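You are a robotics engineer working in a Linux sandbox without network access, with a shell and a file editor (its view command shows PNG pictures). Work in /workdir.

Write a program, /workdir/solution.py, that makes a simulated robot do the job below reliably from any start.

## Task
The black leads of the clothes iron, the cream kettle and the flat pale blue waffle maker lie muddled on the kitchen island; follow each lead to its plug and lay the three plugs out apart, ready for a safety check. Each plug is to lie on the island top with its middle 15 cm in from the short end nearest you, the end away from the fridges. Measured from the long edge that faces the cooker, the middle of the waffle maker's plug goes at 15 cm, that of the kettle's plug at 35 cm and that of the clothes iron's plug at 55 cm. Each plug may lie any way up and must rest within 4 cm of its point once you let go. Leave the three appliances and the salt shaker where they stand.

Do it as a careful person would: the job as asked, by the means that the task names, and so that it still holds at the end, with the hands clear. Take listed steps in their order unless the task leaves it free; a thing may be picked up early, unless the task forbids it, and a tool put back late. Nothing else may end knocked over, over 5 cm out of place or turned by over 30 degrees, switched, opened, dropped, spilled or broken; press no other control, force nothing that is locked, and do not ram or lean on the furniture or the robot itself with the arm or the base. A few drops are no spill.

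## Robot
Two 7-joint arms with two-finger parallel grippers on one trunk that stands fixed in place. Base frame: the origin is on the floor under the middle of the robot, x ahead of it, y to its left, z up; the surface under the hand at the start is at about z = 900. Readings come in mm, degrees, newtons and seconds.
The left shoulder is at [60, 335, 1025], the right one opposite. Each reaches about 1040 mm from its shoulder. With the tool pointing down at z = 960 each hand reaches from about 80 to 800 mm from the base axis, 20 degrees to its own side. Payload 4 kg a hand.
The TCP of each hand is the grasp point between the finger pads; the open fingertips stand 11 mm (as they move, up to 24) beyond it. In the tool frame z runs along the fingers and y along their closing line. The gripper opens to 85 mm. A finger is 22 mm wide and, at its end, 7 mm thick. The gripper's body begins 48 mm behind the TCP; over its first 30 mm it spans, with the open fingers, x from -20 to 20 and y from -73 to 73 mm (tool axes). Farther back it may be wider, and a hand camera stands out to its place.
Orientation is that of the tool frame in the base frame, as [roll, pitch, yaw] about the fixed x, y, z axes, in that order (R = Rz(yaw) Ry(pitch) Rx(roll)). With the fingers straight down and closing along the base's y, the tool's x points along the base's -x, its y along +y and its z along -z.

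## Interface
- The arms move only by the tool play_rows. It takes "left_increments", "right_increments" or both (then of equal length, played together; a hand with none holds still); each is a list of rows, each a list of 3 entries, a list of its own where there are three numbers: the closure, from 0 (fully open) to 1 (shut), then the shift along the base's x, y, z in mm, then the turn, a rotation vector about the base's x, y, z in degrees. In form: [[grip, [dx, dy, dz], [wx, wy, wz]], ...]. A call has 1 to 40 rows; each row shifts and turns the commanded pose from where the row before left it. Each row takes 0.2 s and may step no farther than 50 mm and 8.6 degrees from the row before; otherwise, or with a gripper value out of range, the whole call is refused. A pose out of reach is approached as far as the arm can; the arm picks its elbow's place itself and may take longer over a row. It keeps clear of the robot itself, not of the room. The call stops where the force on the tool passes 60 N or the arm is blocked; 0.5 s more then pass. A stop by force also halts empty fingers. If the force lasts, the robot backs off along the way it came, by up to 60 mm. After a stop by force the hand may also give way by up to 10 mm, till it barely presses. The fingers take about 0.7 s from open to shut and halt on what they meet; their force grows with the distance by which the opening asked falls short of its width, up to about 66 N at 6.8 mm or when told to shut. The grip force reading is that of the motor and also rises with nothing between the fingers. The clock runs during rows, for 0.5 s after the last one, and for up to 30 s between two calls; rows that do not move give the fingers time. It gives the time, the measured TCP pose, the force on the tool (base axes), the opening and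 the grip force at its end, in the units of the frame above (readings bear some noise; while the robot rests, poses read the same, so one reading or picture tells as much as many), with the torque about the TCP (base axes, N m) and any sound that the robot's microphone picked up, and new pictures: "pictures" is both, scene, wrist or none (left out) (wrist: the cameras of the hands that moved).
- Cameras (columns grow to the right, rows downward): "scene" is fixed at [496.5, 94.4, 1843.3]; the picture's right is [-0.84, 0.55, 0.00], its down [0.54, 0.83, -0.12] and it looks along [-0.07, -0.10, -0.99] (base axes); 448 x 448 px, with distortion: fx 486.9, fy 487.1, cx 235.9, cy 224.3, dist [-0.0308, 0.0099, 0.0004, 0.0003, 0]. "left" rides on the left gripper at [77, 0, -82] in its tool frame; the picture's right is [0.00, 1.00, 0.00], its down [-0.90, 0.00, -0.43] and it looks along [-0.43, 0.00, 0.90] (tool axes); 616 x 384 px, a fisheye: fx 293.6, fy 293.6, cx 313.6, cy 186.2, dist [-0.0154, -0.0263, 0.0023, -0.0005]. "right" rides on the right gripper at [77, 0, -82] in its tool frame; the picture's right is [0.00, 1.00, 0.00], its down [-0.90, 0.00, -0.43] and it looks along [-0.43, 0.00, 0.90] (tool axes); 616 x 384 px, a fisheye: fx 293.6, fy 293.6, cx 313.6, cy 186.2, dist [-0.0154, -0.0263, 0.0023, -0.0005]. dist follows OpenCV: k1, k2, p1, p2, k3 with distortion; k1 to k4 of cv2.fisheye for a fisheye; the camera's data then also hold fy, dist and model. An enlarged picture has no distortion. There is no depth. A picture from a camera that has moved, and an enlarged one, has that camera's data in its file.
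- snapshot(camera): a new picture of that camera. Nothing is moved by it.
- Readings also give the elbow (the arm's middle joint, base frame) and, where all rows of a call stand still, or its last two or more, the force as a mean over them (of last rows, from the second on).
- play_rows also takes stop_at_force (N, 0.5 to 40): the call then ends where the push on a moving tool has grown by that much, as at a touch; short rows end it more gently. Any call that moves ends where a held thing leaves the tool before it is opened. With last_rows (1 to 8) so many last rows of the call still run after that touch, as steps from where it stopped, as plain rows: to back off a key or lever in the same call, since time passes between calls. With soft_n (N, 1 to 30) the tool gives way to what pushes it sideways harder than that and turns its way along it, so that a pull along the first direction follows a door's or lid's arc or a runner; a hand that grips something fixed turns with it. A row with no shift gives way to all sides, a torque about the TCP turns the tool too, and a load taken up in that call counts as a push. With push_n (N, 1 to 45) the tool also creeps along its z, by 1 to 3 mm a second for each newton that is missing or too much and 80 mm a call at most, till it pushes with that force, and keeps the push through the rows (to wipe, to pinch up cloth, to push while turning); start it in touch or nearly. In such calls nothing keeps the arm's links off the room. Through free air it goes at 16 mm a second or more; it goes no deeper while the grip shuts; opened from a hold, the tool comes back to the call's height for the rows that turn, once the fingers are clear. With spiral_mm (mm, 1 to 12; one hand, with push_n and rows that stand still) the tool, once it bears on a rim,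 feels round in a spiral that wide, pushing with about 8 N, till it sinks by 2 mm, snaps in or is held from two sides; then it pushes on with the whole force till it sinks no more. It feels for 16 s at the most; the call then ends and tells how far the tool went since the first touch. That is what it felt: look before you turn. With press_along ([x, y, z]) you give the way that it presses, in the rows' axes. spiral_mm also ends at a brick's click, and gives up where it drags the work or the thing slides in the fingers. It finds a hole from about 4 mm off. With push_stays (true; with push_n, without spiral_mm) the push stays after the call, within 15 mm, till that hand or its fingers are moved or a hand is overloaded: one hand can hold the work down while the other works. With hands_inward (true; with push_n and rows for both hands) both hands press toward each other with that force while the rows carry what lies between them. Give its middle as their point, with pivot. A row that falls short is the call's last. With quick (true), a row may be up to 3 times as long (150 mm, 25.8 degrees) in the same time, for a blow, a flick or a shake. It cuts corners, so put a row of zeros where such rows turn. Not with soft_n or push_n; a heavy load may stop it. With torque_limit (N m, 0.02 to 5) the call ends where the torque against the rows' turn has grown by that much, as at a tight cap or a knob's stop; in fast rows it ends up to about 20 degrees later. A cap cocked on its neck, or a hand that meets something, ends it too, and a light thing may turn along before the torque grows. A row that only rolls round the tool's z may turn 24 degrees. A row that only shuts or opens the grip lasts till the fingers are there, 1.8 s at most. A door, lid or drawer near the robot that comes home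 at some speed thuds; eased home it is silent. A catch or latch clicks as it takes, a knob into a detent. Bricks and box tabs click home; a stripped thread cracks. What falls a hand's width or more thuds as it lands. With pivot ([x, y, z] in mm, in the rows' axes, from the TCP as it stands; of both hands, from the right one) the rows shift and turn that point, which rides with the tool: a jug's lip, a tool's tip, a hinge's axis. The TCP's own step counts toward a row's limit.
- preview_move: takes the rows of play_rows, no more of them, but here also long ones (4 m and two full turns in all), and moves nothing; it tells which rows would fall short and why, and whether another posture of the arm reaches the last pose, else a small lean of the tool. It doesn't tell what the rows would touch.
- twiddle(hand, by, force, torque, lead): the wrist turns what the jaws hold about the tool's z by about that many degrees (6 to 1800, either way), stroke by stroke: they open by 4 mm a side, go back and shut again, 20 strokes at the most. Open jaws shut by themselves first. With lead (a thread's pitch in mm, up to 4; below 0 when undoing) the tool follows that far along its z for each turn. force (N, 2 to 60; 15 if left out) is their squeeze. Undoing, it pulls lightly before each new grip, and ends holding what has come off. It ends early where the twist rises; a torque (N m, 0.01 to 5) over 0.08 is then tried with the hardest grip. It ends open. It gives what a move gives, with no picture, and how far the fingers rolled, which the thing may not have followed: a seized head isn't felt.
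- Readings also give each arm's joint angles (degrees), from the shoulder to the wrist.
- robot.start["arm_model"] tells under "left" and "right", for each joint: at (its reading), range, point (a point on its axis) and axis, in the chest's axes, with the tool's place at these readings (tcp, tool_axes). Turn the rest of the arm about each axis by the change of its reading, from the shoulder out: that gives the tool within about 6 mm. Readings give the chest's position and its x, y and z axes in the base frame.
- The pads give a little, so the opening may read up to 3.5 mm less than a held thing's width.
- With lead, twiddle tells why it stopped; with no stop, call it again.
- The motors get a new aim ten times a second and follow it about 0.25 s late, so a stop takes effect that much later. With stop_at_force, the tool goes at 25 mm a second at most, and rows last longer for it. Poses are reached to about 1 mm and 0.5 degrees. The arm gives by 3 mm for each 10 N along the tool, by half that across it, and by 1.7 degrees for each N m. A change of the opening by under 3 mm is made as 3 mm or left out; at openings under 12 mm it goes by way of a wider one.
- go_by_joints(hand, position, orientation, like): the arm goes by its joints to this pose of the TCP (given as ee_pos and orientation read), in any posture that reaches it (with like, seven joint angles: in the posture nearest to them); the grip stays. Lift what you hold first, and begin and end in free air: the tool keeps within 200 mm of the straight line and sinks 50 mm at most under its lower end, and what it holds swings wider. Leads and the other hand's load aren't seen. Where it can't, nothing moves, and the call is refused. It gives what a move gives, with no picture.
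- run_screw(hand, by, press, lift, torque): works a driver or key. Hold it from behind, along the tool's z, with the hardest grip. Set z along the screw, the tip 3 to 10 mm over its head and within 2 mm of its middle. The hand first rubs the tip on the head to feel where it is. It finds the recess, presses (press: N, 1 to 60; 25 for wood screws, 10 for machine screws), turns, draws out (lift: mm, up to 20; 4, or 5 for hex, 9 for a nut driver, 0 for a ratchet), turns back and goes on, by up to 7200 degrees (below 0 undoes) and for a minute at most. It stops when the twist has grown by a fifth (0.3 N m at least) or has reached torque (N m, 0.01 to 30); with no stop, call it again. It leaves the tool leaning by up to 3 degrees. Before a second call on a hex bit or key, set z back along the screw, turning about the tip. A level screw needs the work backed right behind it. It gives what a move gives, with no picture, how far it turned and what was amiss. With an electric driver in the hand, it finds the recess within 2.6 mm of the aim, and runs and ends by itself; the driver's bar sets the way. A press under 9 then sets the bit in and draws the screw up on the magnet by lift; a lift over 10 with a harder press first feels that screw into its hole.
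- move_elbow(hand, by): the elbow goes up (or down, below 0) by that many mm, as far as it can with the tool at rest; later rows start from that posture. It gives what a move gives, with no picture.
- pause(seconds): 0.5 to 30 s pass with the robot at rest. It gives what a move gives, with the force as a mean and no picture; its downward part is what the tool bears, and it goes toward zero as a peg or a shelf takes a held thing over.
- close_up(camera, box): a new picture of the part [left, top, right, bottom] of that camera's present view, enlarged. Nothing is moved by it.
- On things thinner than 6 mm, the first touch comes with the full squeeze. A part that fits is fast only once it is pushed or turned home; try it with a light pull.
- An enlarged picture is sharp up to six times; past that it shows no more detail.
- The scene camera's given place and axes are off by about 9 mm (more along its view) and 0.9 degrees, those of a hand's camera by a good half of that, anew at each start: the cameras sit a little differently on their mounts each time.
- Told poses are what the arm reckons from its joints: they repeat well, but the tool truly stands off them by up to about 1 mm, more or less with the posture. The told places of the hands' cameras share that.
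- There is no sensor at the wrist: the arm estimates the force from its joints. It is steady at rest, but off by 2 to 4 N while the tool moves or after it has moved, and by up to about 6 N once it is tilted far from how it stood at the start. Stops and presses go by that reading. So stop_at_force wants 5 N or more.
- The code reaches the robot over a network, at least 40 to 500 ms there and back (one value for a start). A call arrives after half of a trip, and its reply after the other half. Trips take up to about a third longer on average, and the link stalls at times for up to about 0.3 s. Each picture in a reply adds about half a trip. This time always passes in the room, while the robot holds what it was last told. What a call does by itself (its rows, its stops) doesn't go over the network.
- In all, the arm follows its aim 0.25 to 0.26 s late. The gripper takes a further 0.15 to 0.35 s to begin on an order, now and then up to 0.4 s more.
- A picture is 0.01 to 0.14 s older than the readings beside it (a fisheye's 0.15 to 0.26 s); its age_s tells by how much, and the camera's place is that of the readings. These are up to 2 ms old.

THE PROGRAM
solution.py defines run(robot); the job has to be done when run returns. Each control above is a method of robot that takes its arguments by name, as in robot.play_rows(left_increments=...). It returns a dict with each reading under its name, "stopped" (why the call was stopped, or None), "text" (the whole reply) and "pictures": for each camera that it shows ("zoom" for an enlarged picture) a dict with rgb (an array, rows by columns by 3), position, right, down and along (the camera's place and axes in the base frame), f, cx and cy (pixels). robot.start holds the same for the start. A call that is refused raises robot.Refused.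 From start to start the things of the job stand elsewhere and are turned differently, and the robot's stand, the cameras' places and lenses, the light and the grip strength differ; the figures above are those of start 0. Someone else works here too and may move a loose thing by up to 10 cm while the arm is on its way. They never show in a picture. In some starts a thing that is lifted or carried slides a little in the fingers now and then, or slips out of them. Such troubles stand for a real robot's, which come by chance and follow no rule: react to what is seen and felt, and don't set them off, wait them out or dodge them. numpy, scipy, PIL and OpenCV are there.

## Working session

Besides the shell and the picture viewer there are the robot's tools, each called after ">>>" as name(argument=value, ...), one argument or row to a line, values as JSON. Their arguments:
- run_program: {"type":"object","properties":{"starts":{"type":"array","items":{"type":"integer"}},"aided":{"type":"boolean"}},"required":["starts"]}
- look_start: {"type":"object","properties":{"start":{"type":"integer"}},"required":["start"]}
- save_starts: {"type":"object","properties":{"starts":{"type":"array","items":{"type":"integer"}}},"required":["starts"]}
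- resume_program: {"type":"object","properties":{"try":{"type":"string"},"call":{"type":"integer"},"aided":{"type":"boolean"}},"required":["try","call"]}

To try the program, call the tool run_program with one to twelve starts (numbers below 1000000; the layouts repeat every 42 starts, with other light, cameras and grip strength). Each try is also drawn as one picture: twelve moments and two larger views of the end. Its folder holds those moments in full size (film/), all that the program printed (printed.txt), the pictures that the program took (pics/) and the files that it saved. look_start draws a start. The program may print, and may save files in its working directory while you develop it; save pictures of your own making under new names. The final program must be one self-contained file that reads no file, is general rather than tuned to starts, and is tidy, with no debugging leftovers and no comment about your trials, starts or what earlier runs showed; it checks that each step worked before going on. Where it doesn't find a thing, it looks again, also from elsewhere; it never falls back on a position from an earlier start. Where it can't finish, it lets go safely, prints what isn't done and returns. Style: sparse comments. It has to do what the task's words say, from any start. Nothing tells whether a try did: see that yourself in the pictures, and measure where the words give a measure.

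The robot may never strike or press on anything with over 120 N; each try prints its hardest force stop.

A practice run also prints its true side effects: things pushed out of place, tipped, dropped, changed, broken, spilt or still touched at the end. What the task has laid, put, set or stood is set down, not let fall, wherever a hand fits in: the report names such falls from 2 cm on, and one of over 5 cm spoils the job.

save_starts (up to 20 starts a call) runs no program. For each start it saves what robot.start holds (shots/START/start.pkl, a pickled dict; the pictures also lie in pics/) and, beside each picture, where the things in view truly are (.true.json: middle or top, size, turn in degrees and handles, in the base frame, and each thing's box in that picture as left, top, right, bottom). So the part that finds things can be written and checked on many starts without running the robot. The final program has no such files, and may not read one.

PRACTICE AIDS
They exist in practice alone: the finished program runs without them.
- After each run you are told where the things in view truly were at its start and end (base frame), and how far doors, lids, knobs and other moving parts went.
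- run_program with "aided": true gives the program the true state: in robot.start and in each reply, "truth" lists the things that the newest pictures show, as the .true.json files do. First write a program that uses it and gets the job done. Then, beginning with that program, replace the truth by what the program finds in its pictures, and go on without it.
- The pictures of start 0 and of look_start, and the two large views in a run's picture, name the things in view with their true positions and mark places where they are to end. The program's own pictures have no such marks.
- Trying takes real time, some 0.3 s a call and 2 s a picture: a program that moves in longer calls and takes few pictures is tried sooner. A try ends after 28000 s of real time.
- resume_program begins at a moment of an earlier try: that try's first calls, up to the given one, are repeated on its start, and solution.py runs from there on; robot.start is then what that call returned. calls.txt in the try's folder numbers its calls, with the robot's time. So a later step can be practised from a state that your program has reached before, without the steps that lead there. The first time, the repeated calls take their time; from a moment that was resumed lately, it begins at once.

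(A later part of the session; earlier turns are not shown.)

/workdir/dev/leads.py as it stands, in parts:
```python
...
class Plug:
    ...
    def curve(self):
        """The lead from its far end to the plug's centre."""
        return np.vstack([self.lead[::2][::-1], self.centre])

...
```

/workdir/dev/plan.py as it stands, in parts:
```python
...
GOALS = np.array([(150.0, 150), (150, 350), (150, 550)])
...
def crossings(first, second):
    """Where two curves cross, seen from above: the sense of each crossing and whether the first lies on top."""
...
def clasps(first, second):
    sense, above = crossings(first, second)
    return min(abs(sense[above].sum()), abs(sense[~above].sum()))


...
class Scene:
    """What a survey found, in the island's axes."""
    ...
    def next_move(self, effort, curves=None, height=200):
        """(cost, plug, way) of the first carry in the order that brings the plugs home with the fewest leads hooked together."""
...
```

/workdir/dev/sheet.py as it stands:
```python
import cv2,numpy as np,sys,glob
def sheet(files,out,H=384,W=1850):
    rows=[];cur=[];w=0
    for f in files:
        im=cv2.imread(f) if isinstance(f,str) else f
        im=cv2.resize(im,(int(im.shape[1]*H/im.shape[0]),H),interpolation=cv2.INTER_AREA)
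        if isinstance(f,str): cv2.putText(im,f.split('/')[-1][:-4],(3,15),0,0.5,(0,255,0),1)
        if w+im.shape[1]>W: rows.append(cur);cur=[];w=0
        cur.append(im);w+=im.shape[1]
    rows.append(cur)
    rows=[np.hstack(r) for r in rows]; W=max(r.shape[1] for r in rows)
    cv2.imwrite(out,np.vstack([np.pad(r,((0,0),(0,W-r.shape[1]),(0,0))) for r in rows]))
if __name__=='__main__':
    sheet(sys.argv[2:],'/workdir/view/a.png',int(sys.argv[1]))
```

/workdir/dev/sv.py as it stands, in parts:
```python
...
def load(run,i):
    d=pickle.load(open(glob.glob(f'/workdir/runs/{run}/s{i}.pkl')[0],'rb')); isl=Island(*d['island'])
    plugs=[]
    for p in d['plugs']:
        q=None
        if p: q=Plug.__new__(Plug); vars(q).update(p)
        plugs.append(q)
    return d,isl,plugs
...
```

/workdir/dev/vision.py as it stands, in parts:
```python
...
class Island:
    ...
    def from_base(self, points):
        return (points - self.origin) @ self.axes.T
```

>>> run_program(
  starts=[46,50,52,53,54,60,47,69],
  aided=true,
)

```text
start 46: the program ran to its end; ended at 490 s after 167 calls; force stops 0; side effects: none; picture: runs/023_start46/film.png
truly, at the start (base frame, mm): waffle iron plug middle [616.0, -110.0, 921.0], turned -165.0 degrees; island top top [923.0, -293.0, 900.0], turned -45.0 degrees; kettle base plug middle [656.0, 33.0, 921.0], turned 121.0 degrees; iron plug middle [769.0, 59.0, 921.0], turned -19.0 degrees
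truly, at the end (base frame, mm): waffle iron plug middle [463.0, -77.0, 921.0], turned 118.0 degrees; island top top [923.0, -293.0, 900.0], turned -45.0 degrees; kettle base plug middle [573.0, 42.0, 921.0], turned 93.0 degrees; iron plug middle [728.0, 187.0, 921.0], turned 3.0 degrees; waffle iron lid middle [664.0, -367.0, 955.0], turned to -0.0 degrees (shut 0.0, open 100.0); waffle iron middle [670.0, -373.0, 931.0], turned 45.0 degrees; waffle iron dial middle [793.0, -425.0, 931.0], turned to 0.0 degrees (shut 0.0, open 200.0)
truly, parts that move: waffle iron lid turns from 0 (shut) to 100 (open) degrees: -0 at the start, -0 to -0 on the way, -0 at the end; waffle iron dial turns from 0 (shut) to 200 (open) degrees: 0 at the start, 0 to 0 on the way, 0 at the end; kettle lid turns from 0 (shut) to 82 (open) degrees: -0 at the start, -0 to -0 on the way, -0 at the end; kettle switch turns from 0 (shut) to 14 (open) degrees: 0 at the start, 0 to 0 on the way, 0 at the end; right stool seat slides from 0 (shut) to 140 (open) mm: 135 at the start, 135 to 135 on the way, 135 at the end; iron heat dial turns from 0 (shut) to 270 (open) degrees: 0 at the start, 0 to 0 on the way, 0 at the end
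The three plugs lie at their points.
[29. 11.  4.] surveys 5 {'MOVE': 4} {} t490 real 1426

start 50: the program ran to its end; ended at 651 s after 229 calls; force stops 0; side effects: none; picture: runs/023_start50/film.png
truly, at the start (base frame, mm): waffle iron plug middle [579.0, -145.0, 921.0], turned 152.0 degrees; island top top [958.0, -329.0, 900.0], turned -45.0 degrees; kettle base plug middle [691.0, -98.0, 921.0], turned -146.0 degrees; iron plug middle [714.0, 17.0, 921.0], turned -175.0 degrees; kettle base cord middle [704.0, -42.0, 921.0]
truly, at the end (base frame, mm): waffle iron plug middle [486.0, -132.0, 920.0], turned 118.0 degrees; island top top [958.0, -329.0, 900.0], turned -45.0 degrees; kettle base plug middle [618.0, 5.0, 916.0], turned -177.0 degrees; iron plug middle [761.0, 151.0, 921.0], turned -171.0 degrees; waffle iron lid middle [699.0, -402.0, 955.0], turned to -0.0 degrees (shut 0.0, open 100.0); waffle iron middle [705.0, -408.0, 931.0], turned 45.0 degrees
truly, parts that move: waffle iron lid turns from 0 (shut) to 100 (open) degrees: -0 at the start, -0 to -0 on the way, -0 at the end; kettle lid turns from 0 (shut) to 82 (open) degrees: -0 at the start, -0 to -0 on the way, -0 at the end; waffle iron dial turns from 0 (shut) to 200 (open) degrees: 0 at the start, 0 to 0 on the way, 0 at the end; kettle switch turns from 0 (shut) to 14 (open) degrees: 0 at the start, 0 to 0 on the way, 0 at the end; right stool seat slides from 0 (shut) to 140 (open) mm: 135 at the start, 135 to 135 on the way, 135 at the end; iron heat dial turns from 0 (shut) to 270 (open) degrees: 0 at the start, 0 to 0 on the way, 0 at the end
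The three plugs lie at their points.
[10.  5.  2.] surveys 6 {'MOVE': 5} {} t651 real 1988

start 52: the program ran to its end; ended at 392 s after 141 calls; force stops 0; side effects: none; picture: runs/023_start52/film.png
truly, at the start (base frame, mm): waffle iron plug middle [546.0, -198.0, 921.0], turned -46.0 degrees; island top top [887.0, -329.0, 900.0], turned -45.0 degrees; kettle base plug middle [684.0, -58.0, 921.0], turned 35.0 degrees; iron plug middle [645.0, 39.0, 921.0], turned -75.0 degrees; waffle iron cord middle [509.0, -199.0, 911.0]; kettle base cord middle [681.0, -91.0, 953.0]; iron cord middle [697.0, -29.0, 872.0]; kettle lid middle [730.0, -188.0, 1115.0], turned to -0.0 degrees (shut 0.0, open 82.0); waffle iron lid middle [628.0, -402.0, 955.0], turned to -0.0 degrees (shut 0.0, open 100.0)
truly, at the end (base frame, mm): waffle iron plug middle [423.0, -132.0, 921.0], turned 51.0 degrees; island top top [887.0, -329.0, 900.0], turned -45.0 degrees; kettle base plug middle [538.0, 4.0, 921.0], turned 43.0 degrees; iron plug middle [688.0, 151.0, 921.0], turned -75.0 degrees; waffle iron lid middle [628.0, -402.0, 955.0], turned to -0.0 degrees (shut 0.0, open 100.0); waffle iron middle [635.0, -408.0, 931.0], turned 45.0 degrees; waffle iron dial middle [758.0, -461.0, 931.0], turned to 0.0 degrees (shut 0.0, open 200.0); waffle iron cord middle [502.0, -207.0, 912.0]
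truly, parts that move: kettle lid turns from 0 (shut) to 82 (open) degrees: -0 at the start, -0 to -0 on the way, -0 at the end; waffle iron lid turns from 0 (shut) to 100 (open) degrees: -0 at the start, -0 to -0 on the way, -0 at the end; waffle iron dial turns from 0 (shut) to 200 (open) degrees: 0 at the start, 0 to 0 on the way, 0 at the end; kettle switch turns from 0 (shut) to 14 (open) degrees: 0 at the start, 0 to 0 on the way, 0 at the end; right stool seat slides from 0 (shut) to 140 (open) mm: 135 at the start, 135 to 135 on the way, 135 at the end; iron heat dial turns from 0 (shut) to 270 (open) degrees: 0 at the start, 0 to 0 on the way, 0 at the end
The three plugs lie at their points.
[18. 11.  0.] surveys 4 {'MOVE': 3} {} t392 real 1053

start 53: the program ran to its end; ended at 1605 s after 629 calls; force stops 0; side effects: none; picture: runs/023_start53/film.png
truly, at the start (base frame, mm): waffle iron plug middle [651.0, -13.0, 921.0], turned 36.0 degrees; island top top [958.0, -258.0, 900.0], turned -45.0 degrees; kettle base plug middle [719.0, 88.0, 921.0], turned 61.0 degrees; iron plug middle [810.0, 121.0, 921.0], turned -3.0 degrees; waffle iron cord middle [637.0, -134.0, 980.0]; kettle base cord middle [700.0, -9.0, 929.0]
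truly, at the end (base frame, mm): waffle iron plug middle [519.0, -17.0, 921.0], turned -19.0 degrees; kettle base plug middle [624.0, 84.0, 920.0], turned -28.0 degrees; iron plug middle [759.0, 211.0, 921.0], turned 26.0 degrees; waffle iron lid middle [699.0, -331.0, 955.0], turned to -0.0 degrees (shut 0.0, open 100.0); waffle iron middle [705.0, -338.0, 931.0], turned 45.0 degrees
truly, parts that move: waffle iron lid turns from 0 (shut) to 100 (open) degrees: -0 at the start, -0 to -0 on the way, -0 at the end; kettle lid turns from 0 (shut) to 82 (open) degrees: -0 at the start, -0 to -0 on the way, -0 at the end; kettle switch turns from 0 (shut) to 14 (open) degrees: 0 at the start, 0 to 0 on the way, 0 at the end; right stool seat slides from 0 (shut) to 140 (open) mm: 135 at the start, 135 to 135 on the way, 135 at the end; waffle iron dial turns from 0 (shut) to 200 (open) degrees: 0 at the start, 0 to 0 on the way, 0 at the end; iron heat dial turns from 0 (shut) to 270 (open) degrees: 0 at the start, 0 to 0 on the way, 0 at the end
Not done (too many tries): the plug of the waffle maker.
[61.  7. 11.] surveys 15 {'MOVE': 14, 'LEAD': 1} {} t1604 real 5827

start 54: the program ran to its end; ended at 394 s after 150 calls; force stops 0; side effects: none; picture: runs/023_start54/film.png
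truly, at the start (base frame, mm): waffle iron plug middle [542.0, -196.0, 921.0], turned 120.0 degrees; island top top [887.0, -329.0, 900.0], turned -45.0 degrees; kettle base plug middle [521.0, -122.0, 921.0], turned -19.0 degrees; iron plug middle [648.0, -2.0, 921.0], turned -175.0 degrees; kettle base cord middle [568.0, -124.0, 923.0]; kettle lid middle [730.0, -188.0, 1115.0], turned to -0.0 degrees (shut 0.0, open 82.0); waffle iron cord middle [634.0, -139.0, 922.0]; waffle iron lid middle [628.0, -402.0, 955.0], turned to -0.0 degrees (shut 0.0, open 100.0); waffle iron middle [635.0, -408.0, 931.0], turned 45.0 degrees; kettle middle [751.0, -169.0, 1014.0], turned 45.0 degrees; kettle base middle [728.0, -191.0, 911.0], turned 45.0 degrees
truly, at the end (base frame, mm): waffle iron plug middle [402.0, -136.0, 921.0], turned 145.0 degrees; island top top [887.0, -329.0, 900.0], turned -45.0 degrees; kettle base plug middle [547.0, 28.0, 919.0], turned -56.0 degrees; iron plug middle [692.0, 156.0, 921.0], turned -171.0 degrees; waffle iron lid middle [628.0, -402.0, 955.0], turned to -0.0 degrees (shut 0.0, open 100.0); waffle iron middle [635.0, -408.0, 931.0], turned 45.0 degrees; waffle iron dial middle [758.0, -461.0, 931.0], turned to 0.0 degrees (shut 0.0, open 200.0)
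truly, parts that move: kettle lid turns from 0 (shut) to 82 (open) degrees: -0 at the start, -0 to -0 on the way, -0 at the end; waffle iron lid turns from 0 (shut) to 100 (open) degrees: -0 at the start, -0 to -0 on the way, -0 at the end; waffle iron dial turns from 0 (shut) to 200 (open) degrees: 0 at the start, 0 to 0 on the way, 0 at the end; kettle switch turns from 0 (shut) to 14 (open) degrees: 0 at the start, 0 to 0 on the way, 0 at the end; right stool seat slides from 0 (shut) to 140 (open) mm: 135 at the start, 135 to 135 on the way, 135 at the end; iron heat dial turns from 0 (shut) to 270 (open) degrees: 0 at the start, 0 to 0 on the way, 0 at the end
The three plugs lie at their points.
[ 6. 18.  6.] surveys 4 {'LEAD': 1, 'MOVE': 3} {} t394 real 1164

start 60: the program ran to its end; ended at 414 s after 130 calls; force stops 0; side effects: none; picture: runs/023_start60/film.png
truly, at the start (base frame, mm): waffle iron plug middle [563.0, -21.0, 921.0], turned 31.0 degrees; island top top [923.0, -293.0, 900.0], turned -45.0 degrees; kettle base plug middle [636.0, 79.0, 921.0], turned 35.0 degrees; iron plug middle [780.0, 93.0, 921.0], turned 21.0 degrees; waffle iron cord middle [669.0, -98.0, 951.0]; kettle base cord middle [635.0, -48.0, 913.0]; kettle lid middle [766.0, -153.0, 1115.0], turned to -0.0 degrees (shut 0.0, open 82.0); waffle iron lid middle [664.0, -367.0, 955.0], turned to -0.0 degrees (shut 0.0, open 100.0)
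truly, at the end (base frame, mm): waffle iron plug middle [440.0, -92.0, 916.0], turned 16.0 degrees; island top top [923.0, -293.0, 900.0], turned -45.0 degrees; kettle base plug middle [575.0, 49.0, 921.0], turned 81.0 degrees; iron plug middle [718.0, 201.0, 920.0], turned 22.0 degrees; waffle iron lid middle [664.0, -367.0, 955.0], turned to -0.0 degrees (shut 0.0, open 100.0); waffle iron middle [670.0, -373.0, 931.0], turned 45.0 degrees; waffle iron dial middle [793.0, -425.0, 931.0], turned to 0.0 degrees (shut 0.0, open 200.0)
truly, parts that move: kettle lid turns from 0 (shut) to 82 (open) degrees: -0 at the start, -0 to -0 on the way, -0 at the end; waffle iron lid turns from 0 (shut) to 100 (open) degrees: -0 at the start, -0 to -0 on the way, -0 at the end; waffle iron dial turns from 0 (shut) to 200 (open) degrees: 0 at the start, 0 to 0 on the way, 0 at the end; kettle switch turns from 0 (shut) to 14 (open) degrees: 0 at the start, 0 to 0 on the way, 0 at the end; right stool seat slides from 0 (shut) to 140 (open) mm: 135 at the start, 135 to 135 on the way, 135 at the end; iron heat dial turns from 0 (shut) to 270 (open) degrees: 0 at the start, 0 to 0 on the way, 0 at the end
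The three plugs lie at their points.
[ 4.  9. 15.] surveys 4 {'MOVE': 3} {} t413 real 1154

start 47: the program ran to its end; ended at 819 s after 297 calls; force stops 0; side effects: none; picture: runs/023_start47/film.png
truly, at the start (base frame, mm): waffle iron plug middle [642.0, -139.0, 921.0], turned 62.0 degrees; kettle base plug middle [625.0, -29.0, 921.0], turned -75.0 degrees; iron plug middle [718.0, 58.0, 921.0], turned -105.0 degrees; waffle iron cord middle [664.0, -170.0, 975.0]; kettle base cord middle [627.0, -79.0, 911.0]; waffle iron lid middle [699.0, -331.0, 955.0], turned to -0.0 degrees (shut 0.0, open 100.0); waffle iron middle [705.0, -338.0, 931.0], turned 45.0 degrees; kettle lid middle [801.0, -117.0, 1115.0], turned to -0.0 degrees (shut 0.0, open 82.0); kettle middle [821.0, -98.0, 1014.0], turned 45.0 degrees; kettle base middle [799.0, -120.0, 911.0], turned 45.0 degrees
truly, at the end (base frame, mm): waffle iron plug middle [467.0, -68.0, 918.0], turned 1.0 degrees; kettle base plug middle [604.0, 82.0, 921.0], turned 19.0 degrees; iron plug middle [751.0, 210.0, 921.0], turned -87.0 degrees; waffle iron lid middle [699.0, -331.0, 955.0], turned to -0.0 degrees (shut 0.0, open 100.0); waffle iron middle [705.0, -338.0, 931.0], turned 45.0 degrees
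truly, parts that move: waffle iron lid turns from 0 (shut) to 100 (open) degrees: -0 at the start, -0 to -0 on the way, -0 at the end; kettle lid turns from 0 (shut) to 82 (open) degrees: -0 at the start, -0 to -0 on the way, -0 at the end; kettle switch turns from 0 (shut) to 14 (open) degrees: 0 at the start, 0 to 0 on the way, 0 at the end; right stool seat slides from 0 (shut) to 140 (open) mm: 135 at the start, 135 to 135 on the way, 135 at the end; iron heat dial turns from 0 (shut) to 270 (open) degrees: 0 at the start, 0 to 0 on the way, 0 at the end; waffle iron dial turns from 0 (shut) to 200 (open) degrees: 0 at the start, 0 to 0 on the way, 0 at the end
The three plugs lie at their points.
[12. 15. 15.] surveys 8 {'FAILED': 3, 'MOVE': 7} {} t819 real 2502

start 69: the program ran to its end; ended at 446 s after 152 calls; force stops 0; side effects: none; picture: runs/023_start69/film.png
truly, at the start (base frame, mm): waffle iron plug middle [538.0, -194.0, 921.0], turned 42.0 degrees; island top top [887.0, -329.0, 900.0], turned -45.0 degrees; kettle base plug middle [661.0, -41.0, 921.0], turned 38.0 degrees; iron plug middle [636.0, 54.0, 921.0], turned -138.0 degrees; kettle base cord middle [673.0, -88.0, 950.0]; waffle iron cord middle [626.0, -209.0, 939.0]; iron cord middle [726.0, 11.0, 843.0]; kettle lid middle [730.0, -188.0, 1115.0], turned to -0.0 degrees (shut 0.0, open 82.0); kettle middle [751.0, -169.0, 1014.0], turned 45.0 degrees; waffle iron lid middle [628.0, -402.0, 955.0], turned to -0.0 degrees (shut 0.0, open 100.0)
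truly, at the end (base frame, mm): waffle iron plug middle [401.0, -138.0, 921.0], turned 19.0 degrees; island top top [887.0, -329.0, 900.0], turned -45.0 degrees; kettle base plug middle [568.0, 8.0, 921.0], turned 4.0 degrees; iron plug middle [692.0, 153.0, 921.0], turned -133.0 degrees; waffle iron lid middle [628.0, -402.0, 955.0], turned to -0.0 degrees (shut 0.0, open 100.0); waffle iron middle [635.0, -408.0, 931.0], turned 45.0 degrees; waffle iron dial middle [758.0, -461.0, 931.0], turned to 0.0 degrees (shut 0.0, open 200.0); waffle iron cord middle [537.0, -193.0, 936.0]
truly, parts that move: kettle lid turns from 0 (shut) to 82 (open) degrees: -0 at the start, -0 to -0 on the way, -0 at the end; waffle iron lid turns from 0 (shut) to 100 (open) degrees: -0 at the start, -0 to -0 on the way, -0 at the end; waffle iron dial turns from 0 (shut) to 200 (open) degrees: 0 at the start, 0 to 0 on the way, 0 at the end; kettle switch turns from 0 (shut) to 14 (open) degrees: 0 at the start, 0 to 0 on the way, 0 at the end; iron heat dial turns from 0 (shut) to 270 (open) degrees: 0 at the start, 0 to 0 on the way, 0 at the end; right stool seat slides from 0 (shut) to 140 (open) mm: 135 at the start, 135 to 135 on the way, 135 at the end
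The three plugs lie at their points.
[ 8. 21.  4.] surveys 4 {'MOVE': 3} {} t445 real 1240
```

```bash
cd /workdir/dev; cat lg2.sh; cat sv.py; bash lg2.sh 023_start53
```

```text
#!/bin/bash
for r in "$@"; do echo "== $r"; python - /workdir/runs/$r/log.txt <<'PY'
import sys,re
o=''
for l in open(sys.argv[1]):
    l=re.sub(r' +',' ',l.strip()).replace('[ ','[').replace('( ','(')
    if l.startswith('SURVEY'):
        if o: print(o)
        m=re.findall(r'L(\d+) e(\d+) y(-?\d+)',l); o='S%s m%s %s'%(l.split()[1],l.split()[3],' '.join('L%s%s%s'%(a,'!e'+b if int(b)>6 else '','!y' if abs(int(c))>30 else '') for a,b,c in m))+(' MISSING' if 'MISSING' in l else '')
    elif l.startswith('truth') or l.startswith('FINAL'): o+=' '+re.search(r'\[[^\]]*\]',l).group(0).replace('.','')
    elif l.startswith('MOVE'): o+=' | '+' '.join(l.split()[1:3])+' '+re.search(r'effort (\[[^\]]*\])',l).group(1).replace('.','')
    elif l.startswith('cost'): o+=' c%s w%s'%(l.split()[1],re.search(r'width (\d+)',l).group(1))+' spin%.0f'%float(re.search(r'swing \[([^\]]*)',l).group(1).split()[4])
    elif l.startswith('grip'): o+=' g'+l.split()[1]
    elif l.startswith('forces'): o+=' F%d'%max(eval(re.search(r'\[.*?\]',l).group(0)))+l[l.index(' tug'):].replace(' None','')[:22]
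    elif l.startswith(('FAILED','SLIDE','OFF','CAUGHT')): o+=' '+l[:12]
    elif 'left the tool' in l: o+=' SLIP'
print(o)
PY
done
"""sv.py run 0 1 2 ... : traced leads per survey, with over/under, beside the scene zoom"""
import sys,pickle,glob
from plan import *
from sheet import sheet
COL=[(255,160,0),(0,220,255),(255,0,255),(0,255,0)]
def load(run,i):
    d=pickle.load(open(glob.glob(f'/workdir/runs/{run}/s{i}.pkl')[0],'rb')); isl=Island(*d['island'])
    plugs=[]
    for p in d['plugs']:
        q=None
        if p: q=Plug.__new__(Plug); vars(q).update(p)
        plugs.append(q)
    return d,isl,plugs
def views(d,which=slice(None)):
    vs=[]
    for p,g in list(zip(d['pics'],d['nudges']))[which]:
        v=View(p,p['cam'],d['mounts']); v.nudge=g; v.place(); S=Island(*d['island']).to_base(d['solid']); u=d['solid']; k=Island(*d['island']).from_base(np.r_[d['K'],900]); v.draw_outline([S[norm(S[:,:2]-d['K'])<85],S[(u[:,1]<k[1]-90)&(norm(S[:,:2]-d['K'])>115)]]); vs.append(v)
    return vs
def draw(d,isl,plugs,name,S=0.8,box=(0,420,60,620)):
    v=views(d,slice(-2,-1))[0]; G=grid(np.arange(box[0],box[1],1/S),np.arange(box[2],box[3],1/S),[10])[:,:,0]
    im=np.nan_to_num(colours(v,isl.to_base(G)))[...,::-1].clip(0,255).astype('u1').copy(); im=(im*.6+70).astype('u1')
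    px=lambda P:np.int32((((P[...,1::-1]-(box[2],box[0]))*S)*8).round())
    for p in d['strays']: cv2.circle(im,px(p),6,(0,0,255),-1,shift=3)
    segs=[]
    for p,c in zip(plugs,COL):
        if not p: continue
        segs+=[((a[2]+b[2])/2,a,b,c) for a,b in zip(p.lead,p.lead[1:])]
        cv2.polylines(im,[px(p.points(np.array([[0,-33,0],[0,-20,0],[18,-20,0],[18,20,0],[-18,20,0],[-18,-20,0],[0,-20,0.]])))],False,c,1,cv2.LINE_AA,3)
    for z,a,b,c in sorted(segs,key=lambda s:s[0]):
        n=unit(np.array([a[1]-b[1],b[0]-a[0],0]))*3.8
        cv2.fillConvexPoly(im,px(np.array([a+n,b+n,b-n,a-n])),(0,0,0),cv2.LINE_AA,3)
        k=np.clip(.55+z/90,0,1); w=np.clip((z-40)/40,0,.7); e=(b-a)*.15
        cv2.line(im,px(a-e),px(b+e),tuple(float(x*k*(1-w)+255*w) for x in c),2,cv2.LINE_AA,3)
    for g in GOALS: cv2.drawMarker(im,px(g)//8,(0,255,0),0,8)
    cv2.putText(im,name,(5,18),0,.6,(0,0,0),2); return im
if __name__=='__main__':
    out=[]
    for a in sys.argv[1:]:
        if 'start' in a: run=a; continue
        out.append(draw(*load(run,int(a)),run.split('start')[1]+'/'+a))
    sheet(out,'/workdir/view/a.png',336,1800)
== 023_start53
S0 m60 L450 L325 L630 [181 101 113] | W home [9 2 18] c169 w36 spin71 g36.0 F4 tug 11.0
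S1 m108 L450 L320!e21!y L660 [17 137 113] | I home [-1 34 23] c26 w36 spin0 g36.0 F4 tug 0.0
S2 m102 L450 L320!e23!y L665 [25 132 11] | K LEAD [-1 35 -1] c172 w7 spin-45 g4.8 F2 tug 7.7
S3 m93 L455 L320 L640 [49 111 12] | K home [20 2 -1] c109 w36 spin-133 g36.0 F4 tug 2.6
S4 m166 L450 L320 L645 [61 14 14] | W home [6 -1 -1] c124 w36 spin30 g36.0 F3 tug 6.4
S5 m99 L455 L320 L1305 [10 121 15] | K home [-1 23 -1] c128 w23 spin-68 g24.4 F6 tug 4.6
S6 m144 L450 L330 L695 [80 9 12] | W home [8 -1 -1] c132 w36 spin29 g36.0 F3 tug 6.2
S7 m118 L455 L325 L1310 [31 90 11] | K home [-1 13 -1] c100 w36 spin-91 g36.4 F3 tug 2.5
S8 m153 L450 L325 L1305 [52 4 10] | W home [3 -1 -1] c108 w36 spin-12 g36.0 F4 tug 3.6
S9 m114 L455 L325 L1310 [13 97 11] | K home [-1 6 -1] c91 w36 spin-62 g36.0 F4 tug 4.0
S10 m152 L455 L320 L1310 [52 17 11] | W home [8 -1 -1] c115 w36 spin51 g36.0 F2 tug 6.6
S11 m89 L450 L325 L1305 [17 98 11] | K home [-1 19 -1] c114 w36 spin-42 g36.0 F5 tug 3.8
S12 m139 L455 L325 L1310 [57 13 11] | W home [5 -1 -1] c84 w36 spin-154 g36.0 F4 tug 6.7
S13 m121 L450 L330 L1310 [11 165 10] | K home [-1 32 -1] c144 w23 spin-69 g24.4 F8 tug 4.7
S14 m114 L450 L315 L1305 [61 7 11] [61 7 11]
```

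```bash
cd /workdir/dev; export OMP_NUM_THREADS=1 OPENBLAS_NUM_THREADS=1; python sv.py 023_start53 0 1 2 3 4 5 6 7 8 9 10 11 12 13 14
```

```text
(no output)
```

View /workdir/view/a.png

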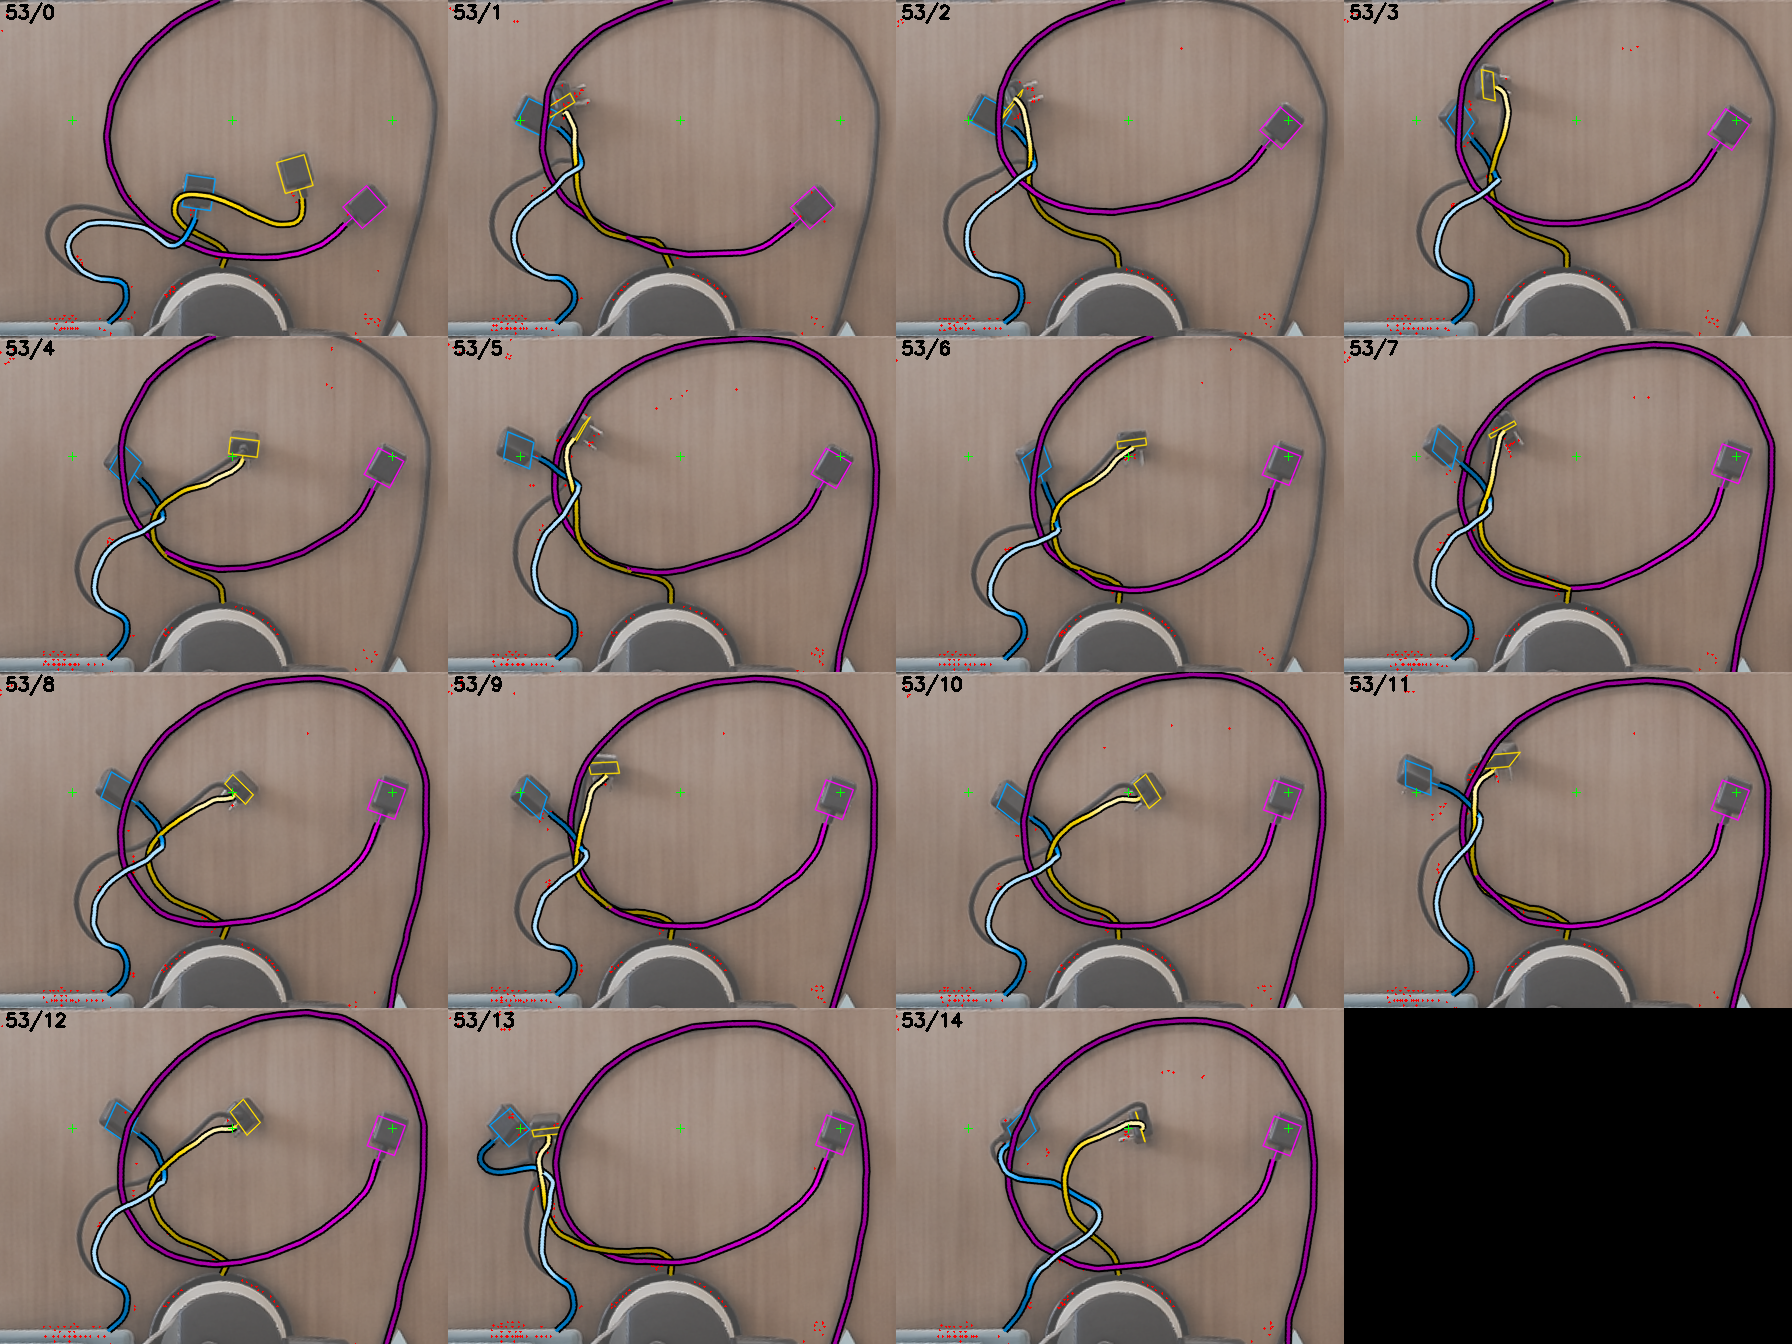

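```bash
cd /workdir/dev; export OMP_NUM_THREADS=1 OPENBLAS_NUM_THREADS=1; cat > t57.py <<'E'
import sys,glob,os,re
from sv import *
def braid(curves):
    ends={k:np.vstack([c,(*c[-1,:2],500),(-500,GOALS[k,1],500)]) for k,c in curves.items()}
    s,a=crossings(curves[0],curves[1]); s2,a2=crossings(ends[0],ends[1])
    return '%+d%+d'%(s[a].sum(),s[~a].sum()), clasps(ends[0],ends[1])
for r in sorted(glob.glob('/workdir/runs/0*_start*')):
    run=os.path.basename(r)
    if int(run[:3])<int(sys.argv[1]): continue
    n=len(glob.glob(r+'/s*.pkl')); o=[]
    for i in range(n):
        try: d,isl,plugs=load(run,i)
        except Exception as e: break
        if not all(plugs): o.append('?'); continue
        cv={k:p.curve() for k,p in enumerate(plugs)}
        b,c=braid(cv)
        if i==0:
            sc=Scene(isl,d['solid'],isl.from_base(np.r_[d['K'],900])[:2],plugs,d['leads'],d['strays'])
            o.append('plan%3.0f'%sc.next_move({0:0,1:0,2:0})[0])
        o.append(b+('*' if c else ''))
    print(run,int(run.split('start')[1])%42,' '.join(o))
E
python t57.py 15
```

```text
015_start17 17 plan  5 +0+0 +0+0 +0+0 +0+0 +0+0 +0+0 +0+0 +0+0 +0+0 +0+0 +0+0 +0+0
015_start19 19 plan 17 +0+0 +0+0 +0+0 +0+0
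015_start20 20 plan 18 +0+0 +0+0 +0+0 +0+0 +1+0* +0+0 +0+0
015_start24 24 plan 18 -1+0 +0+0 +0+0 +0+0 +0+0 +0+0
015_start27 27 plan  6 +0+0 +0+0 +0+0 +1+0* +0+0 +1+0* +1-1* +0+0 +0+0 +0+0 +0+0
015_start29 29 plan122 +0+1* +0+1* -1+1* -1+1* -1+1* -1+1* -1+1*
015_start5 5 plan  7 +0+0 +0+0 +0+0 +0+0 +1+0* +0+0 +0+0 +1+0 +1+0 +1+0 +1+0 +1+0 +0+0
016_start27 27 plan  6 +0+0 +0+0 +0+0 +0+0 +0+0 +0+0 +0+0 +0+0 +0+0
016_start28 28 plan 47 +0+0 +0+0 +0+0 +0+0 +0+0 +0+0 +0+0 +0+0 +0+0 +0+0 +0+0 +0+0 +0+0 +0+0 +0+0
016_start30 30 plan 18 +0+0 +1+0* +1+0* +1+0* +1+0* +1+0* +1+0* +0+0 +1-1* +1-1* +1-1*
016_start31 31 plan 35 +0+0 +0+0 +0+0 +0+0 +0+0 +0+0 +0+0 +0+0 +0+0 +0+0 +0+0 +0+0 +0+0 +0+0 +0+0 +0+0
016_start32 32 plan 26 +0+0 +0+0 +0+0 +0+0 +0+0 +0+0 +0+0 +0+0 +0+0
016_start33 33 plan 68 +0+0 +0+0 +0+0 +0+0 +0+0 +0+0 +0+0 +0+0 +0+0 +0+0 +0+0 +0+0
016_start34 34 plan  6 +0+0 +0+0 +0+0 +0+0 +0+0 +0+0 +0+0 +0+0 +0+0 +0+0 +0+0 +0+0 +0+0 +0+0 +0+0
016_start35 35 plan 19 +0+0 +0+0 +0+0 +0+0
017_start22 22 plan  7 +0+0
017_start23 23 plan  5 +0+0
017_start36 36 plan 25 -1+0
017_start37 37 plan  7 +0+0
017_start38 38 plan 20 +0+0
017_start39 39 plan 19 +1+0
017_start40 40 plan 38 +0+0
017_start41 41 plan 80 +0+0
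018_start31 31 
019_start31 31 
020_start31 31 
021_start17 17 plan  5 +0+0 +0+0 +0+0 +0+0 +0+0
021_start28 28 plan135 +1-1* +0+0 +0+0 +0+0 +0+0 +0+0
021_start31 31 plan 35 +0+0 +0+0 +0+0 +0+0 +0+0 +0+0 +0+0 +0+0 +0+0 +0+0 +0+0
021_start37 37 plan  7 +0+0 +0+0 +0+0 +0+0 +0+0 +0+0 +0+0
022_start43 1 plan 25 +0+0 +0+0 +0+0 +0+0
022_start44 2 plan  6 +0+0 +0+0 +0+0 +0+0 +0+0
022_start45 3 plan  4 +0+0 +0+0 +0+0 +0+0
022_start78 36 plan 11 -1+0 -1+0 +0+0 +0+0
022_start80 38 plan 72 -1+0* +0+0 +0+0 +0+0
022_start81 39 plan 12 +0+0 +1+0 +0+0 +0+0 +0+0
022_start82 40 plan 38 +0+0 +0+0 ? +0+0 +0+0
022_start83 41 plan  7 +0+0 +0+0 +0+0 +0+0 +0+0 +0+0 +0+0
023_start46 4 plan 76 +0+0 +0+0 +0+0 +0+0 +0+0
023_start47 5 plan  7 +0+0 +0+0 +0+0 +0+0 +0+0 +0+0 +0+0 +0+0
023_start50 8 plan 87 +1+0* +1+0* +1+0* +1-1* +1-1* +1-1*
023_start52 10 plan  6 +0+0 +0+0 +0+0 +0+0
023_start53 11 plan129 +1-1* +1-1* +1-1* +1-1* +1-1* +1-1* +1-1* +1-1* +1-1* +1-1* +1-1* +1-1* +1-1* +1-1* +1-1*
023_start54 12 plan 14 -1+0 -1+0 -1+0 +0+0
023_start60 18 plan 33 -1+0 +0+0 +0+0 +0+0
023_start69 27 plan  6 +0+0 +0+0 +0+0 +0+0
```

```bash
cd /workdir/dev; cat ed.py; cp plan.py base/plan_023.py; cp job.py base/job_023.py; cp rods.py base/rods_023.py; grep -n "def grid" -A4 room.py vision.py; grep -n "def circle" -A4 room.py vision.py; cat re1.py | head -40
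```

```text
def sub(f,a,b):
    s=open(f).read(); assert s.count(a)==1,(f,a,s.count(a)); open(f,'w').write(s.replace(a,b))
def cut(f,a,b,new):
    s=open(f).read(); assert s.count(a)==1,(f,a,s.count(a)); i=s.index(a); j=s.index(b,i+1) if b else len(s); open(f,'w').write(s[:i]+new+s[j:])
room.py:43:def grid(*axes):
room.py-44-    return np.stack(np.meshgrid(*axes, indexing="ij"), -1).astype(float)
room.py-45-
room.py-46-
room.py-47-def find_kettle(views, guess, reach):
room.py:38:def circle(count):
room.py-39-    angles = np.linspace(0, 2 * np.pi, count, endpoint=False)
room.py-40-    return np.column_stack([np.cos(angles), np.sin(angles), np.zeros(count)])
room.py-41-
room.py-42-
"""re-interpret recorded surveys"""
from job import *
from sv import load,draw,sheet,COL
import sys,time,resource,glob,job as J,vision,os
N=['waffle iron plug','kettle base plug','iron plug']
class D:
    def frame(s,i): return ''
    def survey(s,job,views,scene,tracer): s.tracer=tracer; s.views=views
J.DBG=D(); fits=[]; J.log=lambda *a:fits.append(a[-1])
def redo(run,i):
    d,isl,plugs=load(run,i); j=Job.__new__(Job); j.mounts=d['mounts']; j.island=isl; j.kettle=d['K']; j.calibrated=True; j.expected={}; j.trust=15
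    vs=[View(p,p['cam'],j.mounts) for p in d['pics']]
    if i==0 and os.environ.get('FIRST'):
        class W:
            def place(s): pass
        import copy
        j.calibrated=False; j.wide=View(d['pics'][-2],'scene',j.mounts)
    return d,isl,j.interpret(vs)
def line(d,scene):
    msg=''
    for k,(p,n) in enumerate(zip(scene.plugs,N)):
        if not p: msg+='| MISSING '; continue
        T=d['T'][n]; ax=scene.island.axes.T@p.axes; e=norm(scene.island.to_base([*scene.middle(k),0])[:2]-T['centre'][:2]); y=wrap(bearing(ax[:,0])-T['yaw']); t=np.degrees(np.arccos(ax[2,2]))
        bad=e>9 or (T['tilt']<75 and (abs(y)>12 or abs(t-T['tilt'])>15)) or (k<2 and abs(5*len(p.lead)-LENGTHS[k])>30)
        msg+='| m%d L%d e%d y%d t%d/%d %s'%(p.misfit,5*len(p.lead),e,y,t,T['tilt'],'BAD '*int(bad))
    return 'margin %.0f %s'%(scene.margin,msg)
if __name__=='__main__':
    out=[]
    for a in sys.argv[1:]:
        if 'start' in a and ':' not in a: run=a; continue
        if ':' in a: run,a=a.split(':')
        t=time.time(); d,isl,scene=redo(run,int(a)); name=run.split('start')[1]+'/'+a
        print(name,'%.0fs %dMB'%(time.time()-t,resource.getrusage(0).ru_maxrss/1024),fits[-1],scene and line(d,scene),flush=True)
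        if scene: d['strays']=scene.strays; out.append(draw(d,isl,scene.plugs,name))
    sheet(out,os.environ.get('OUT','/workdir/view/a.png'),336,1800)
```

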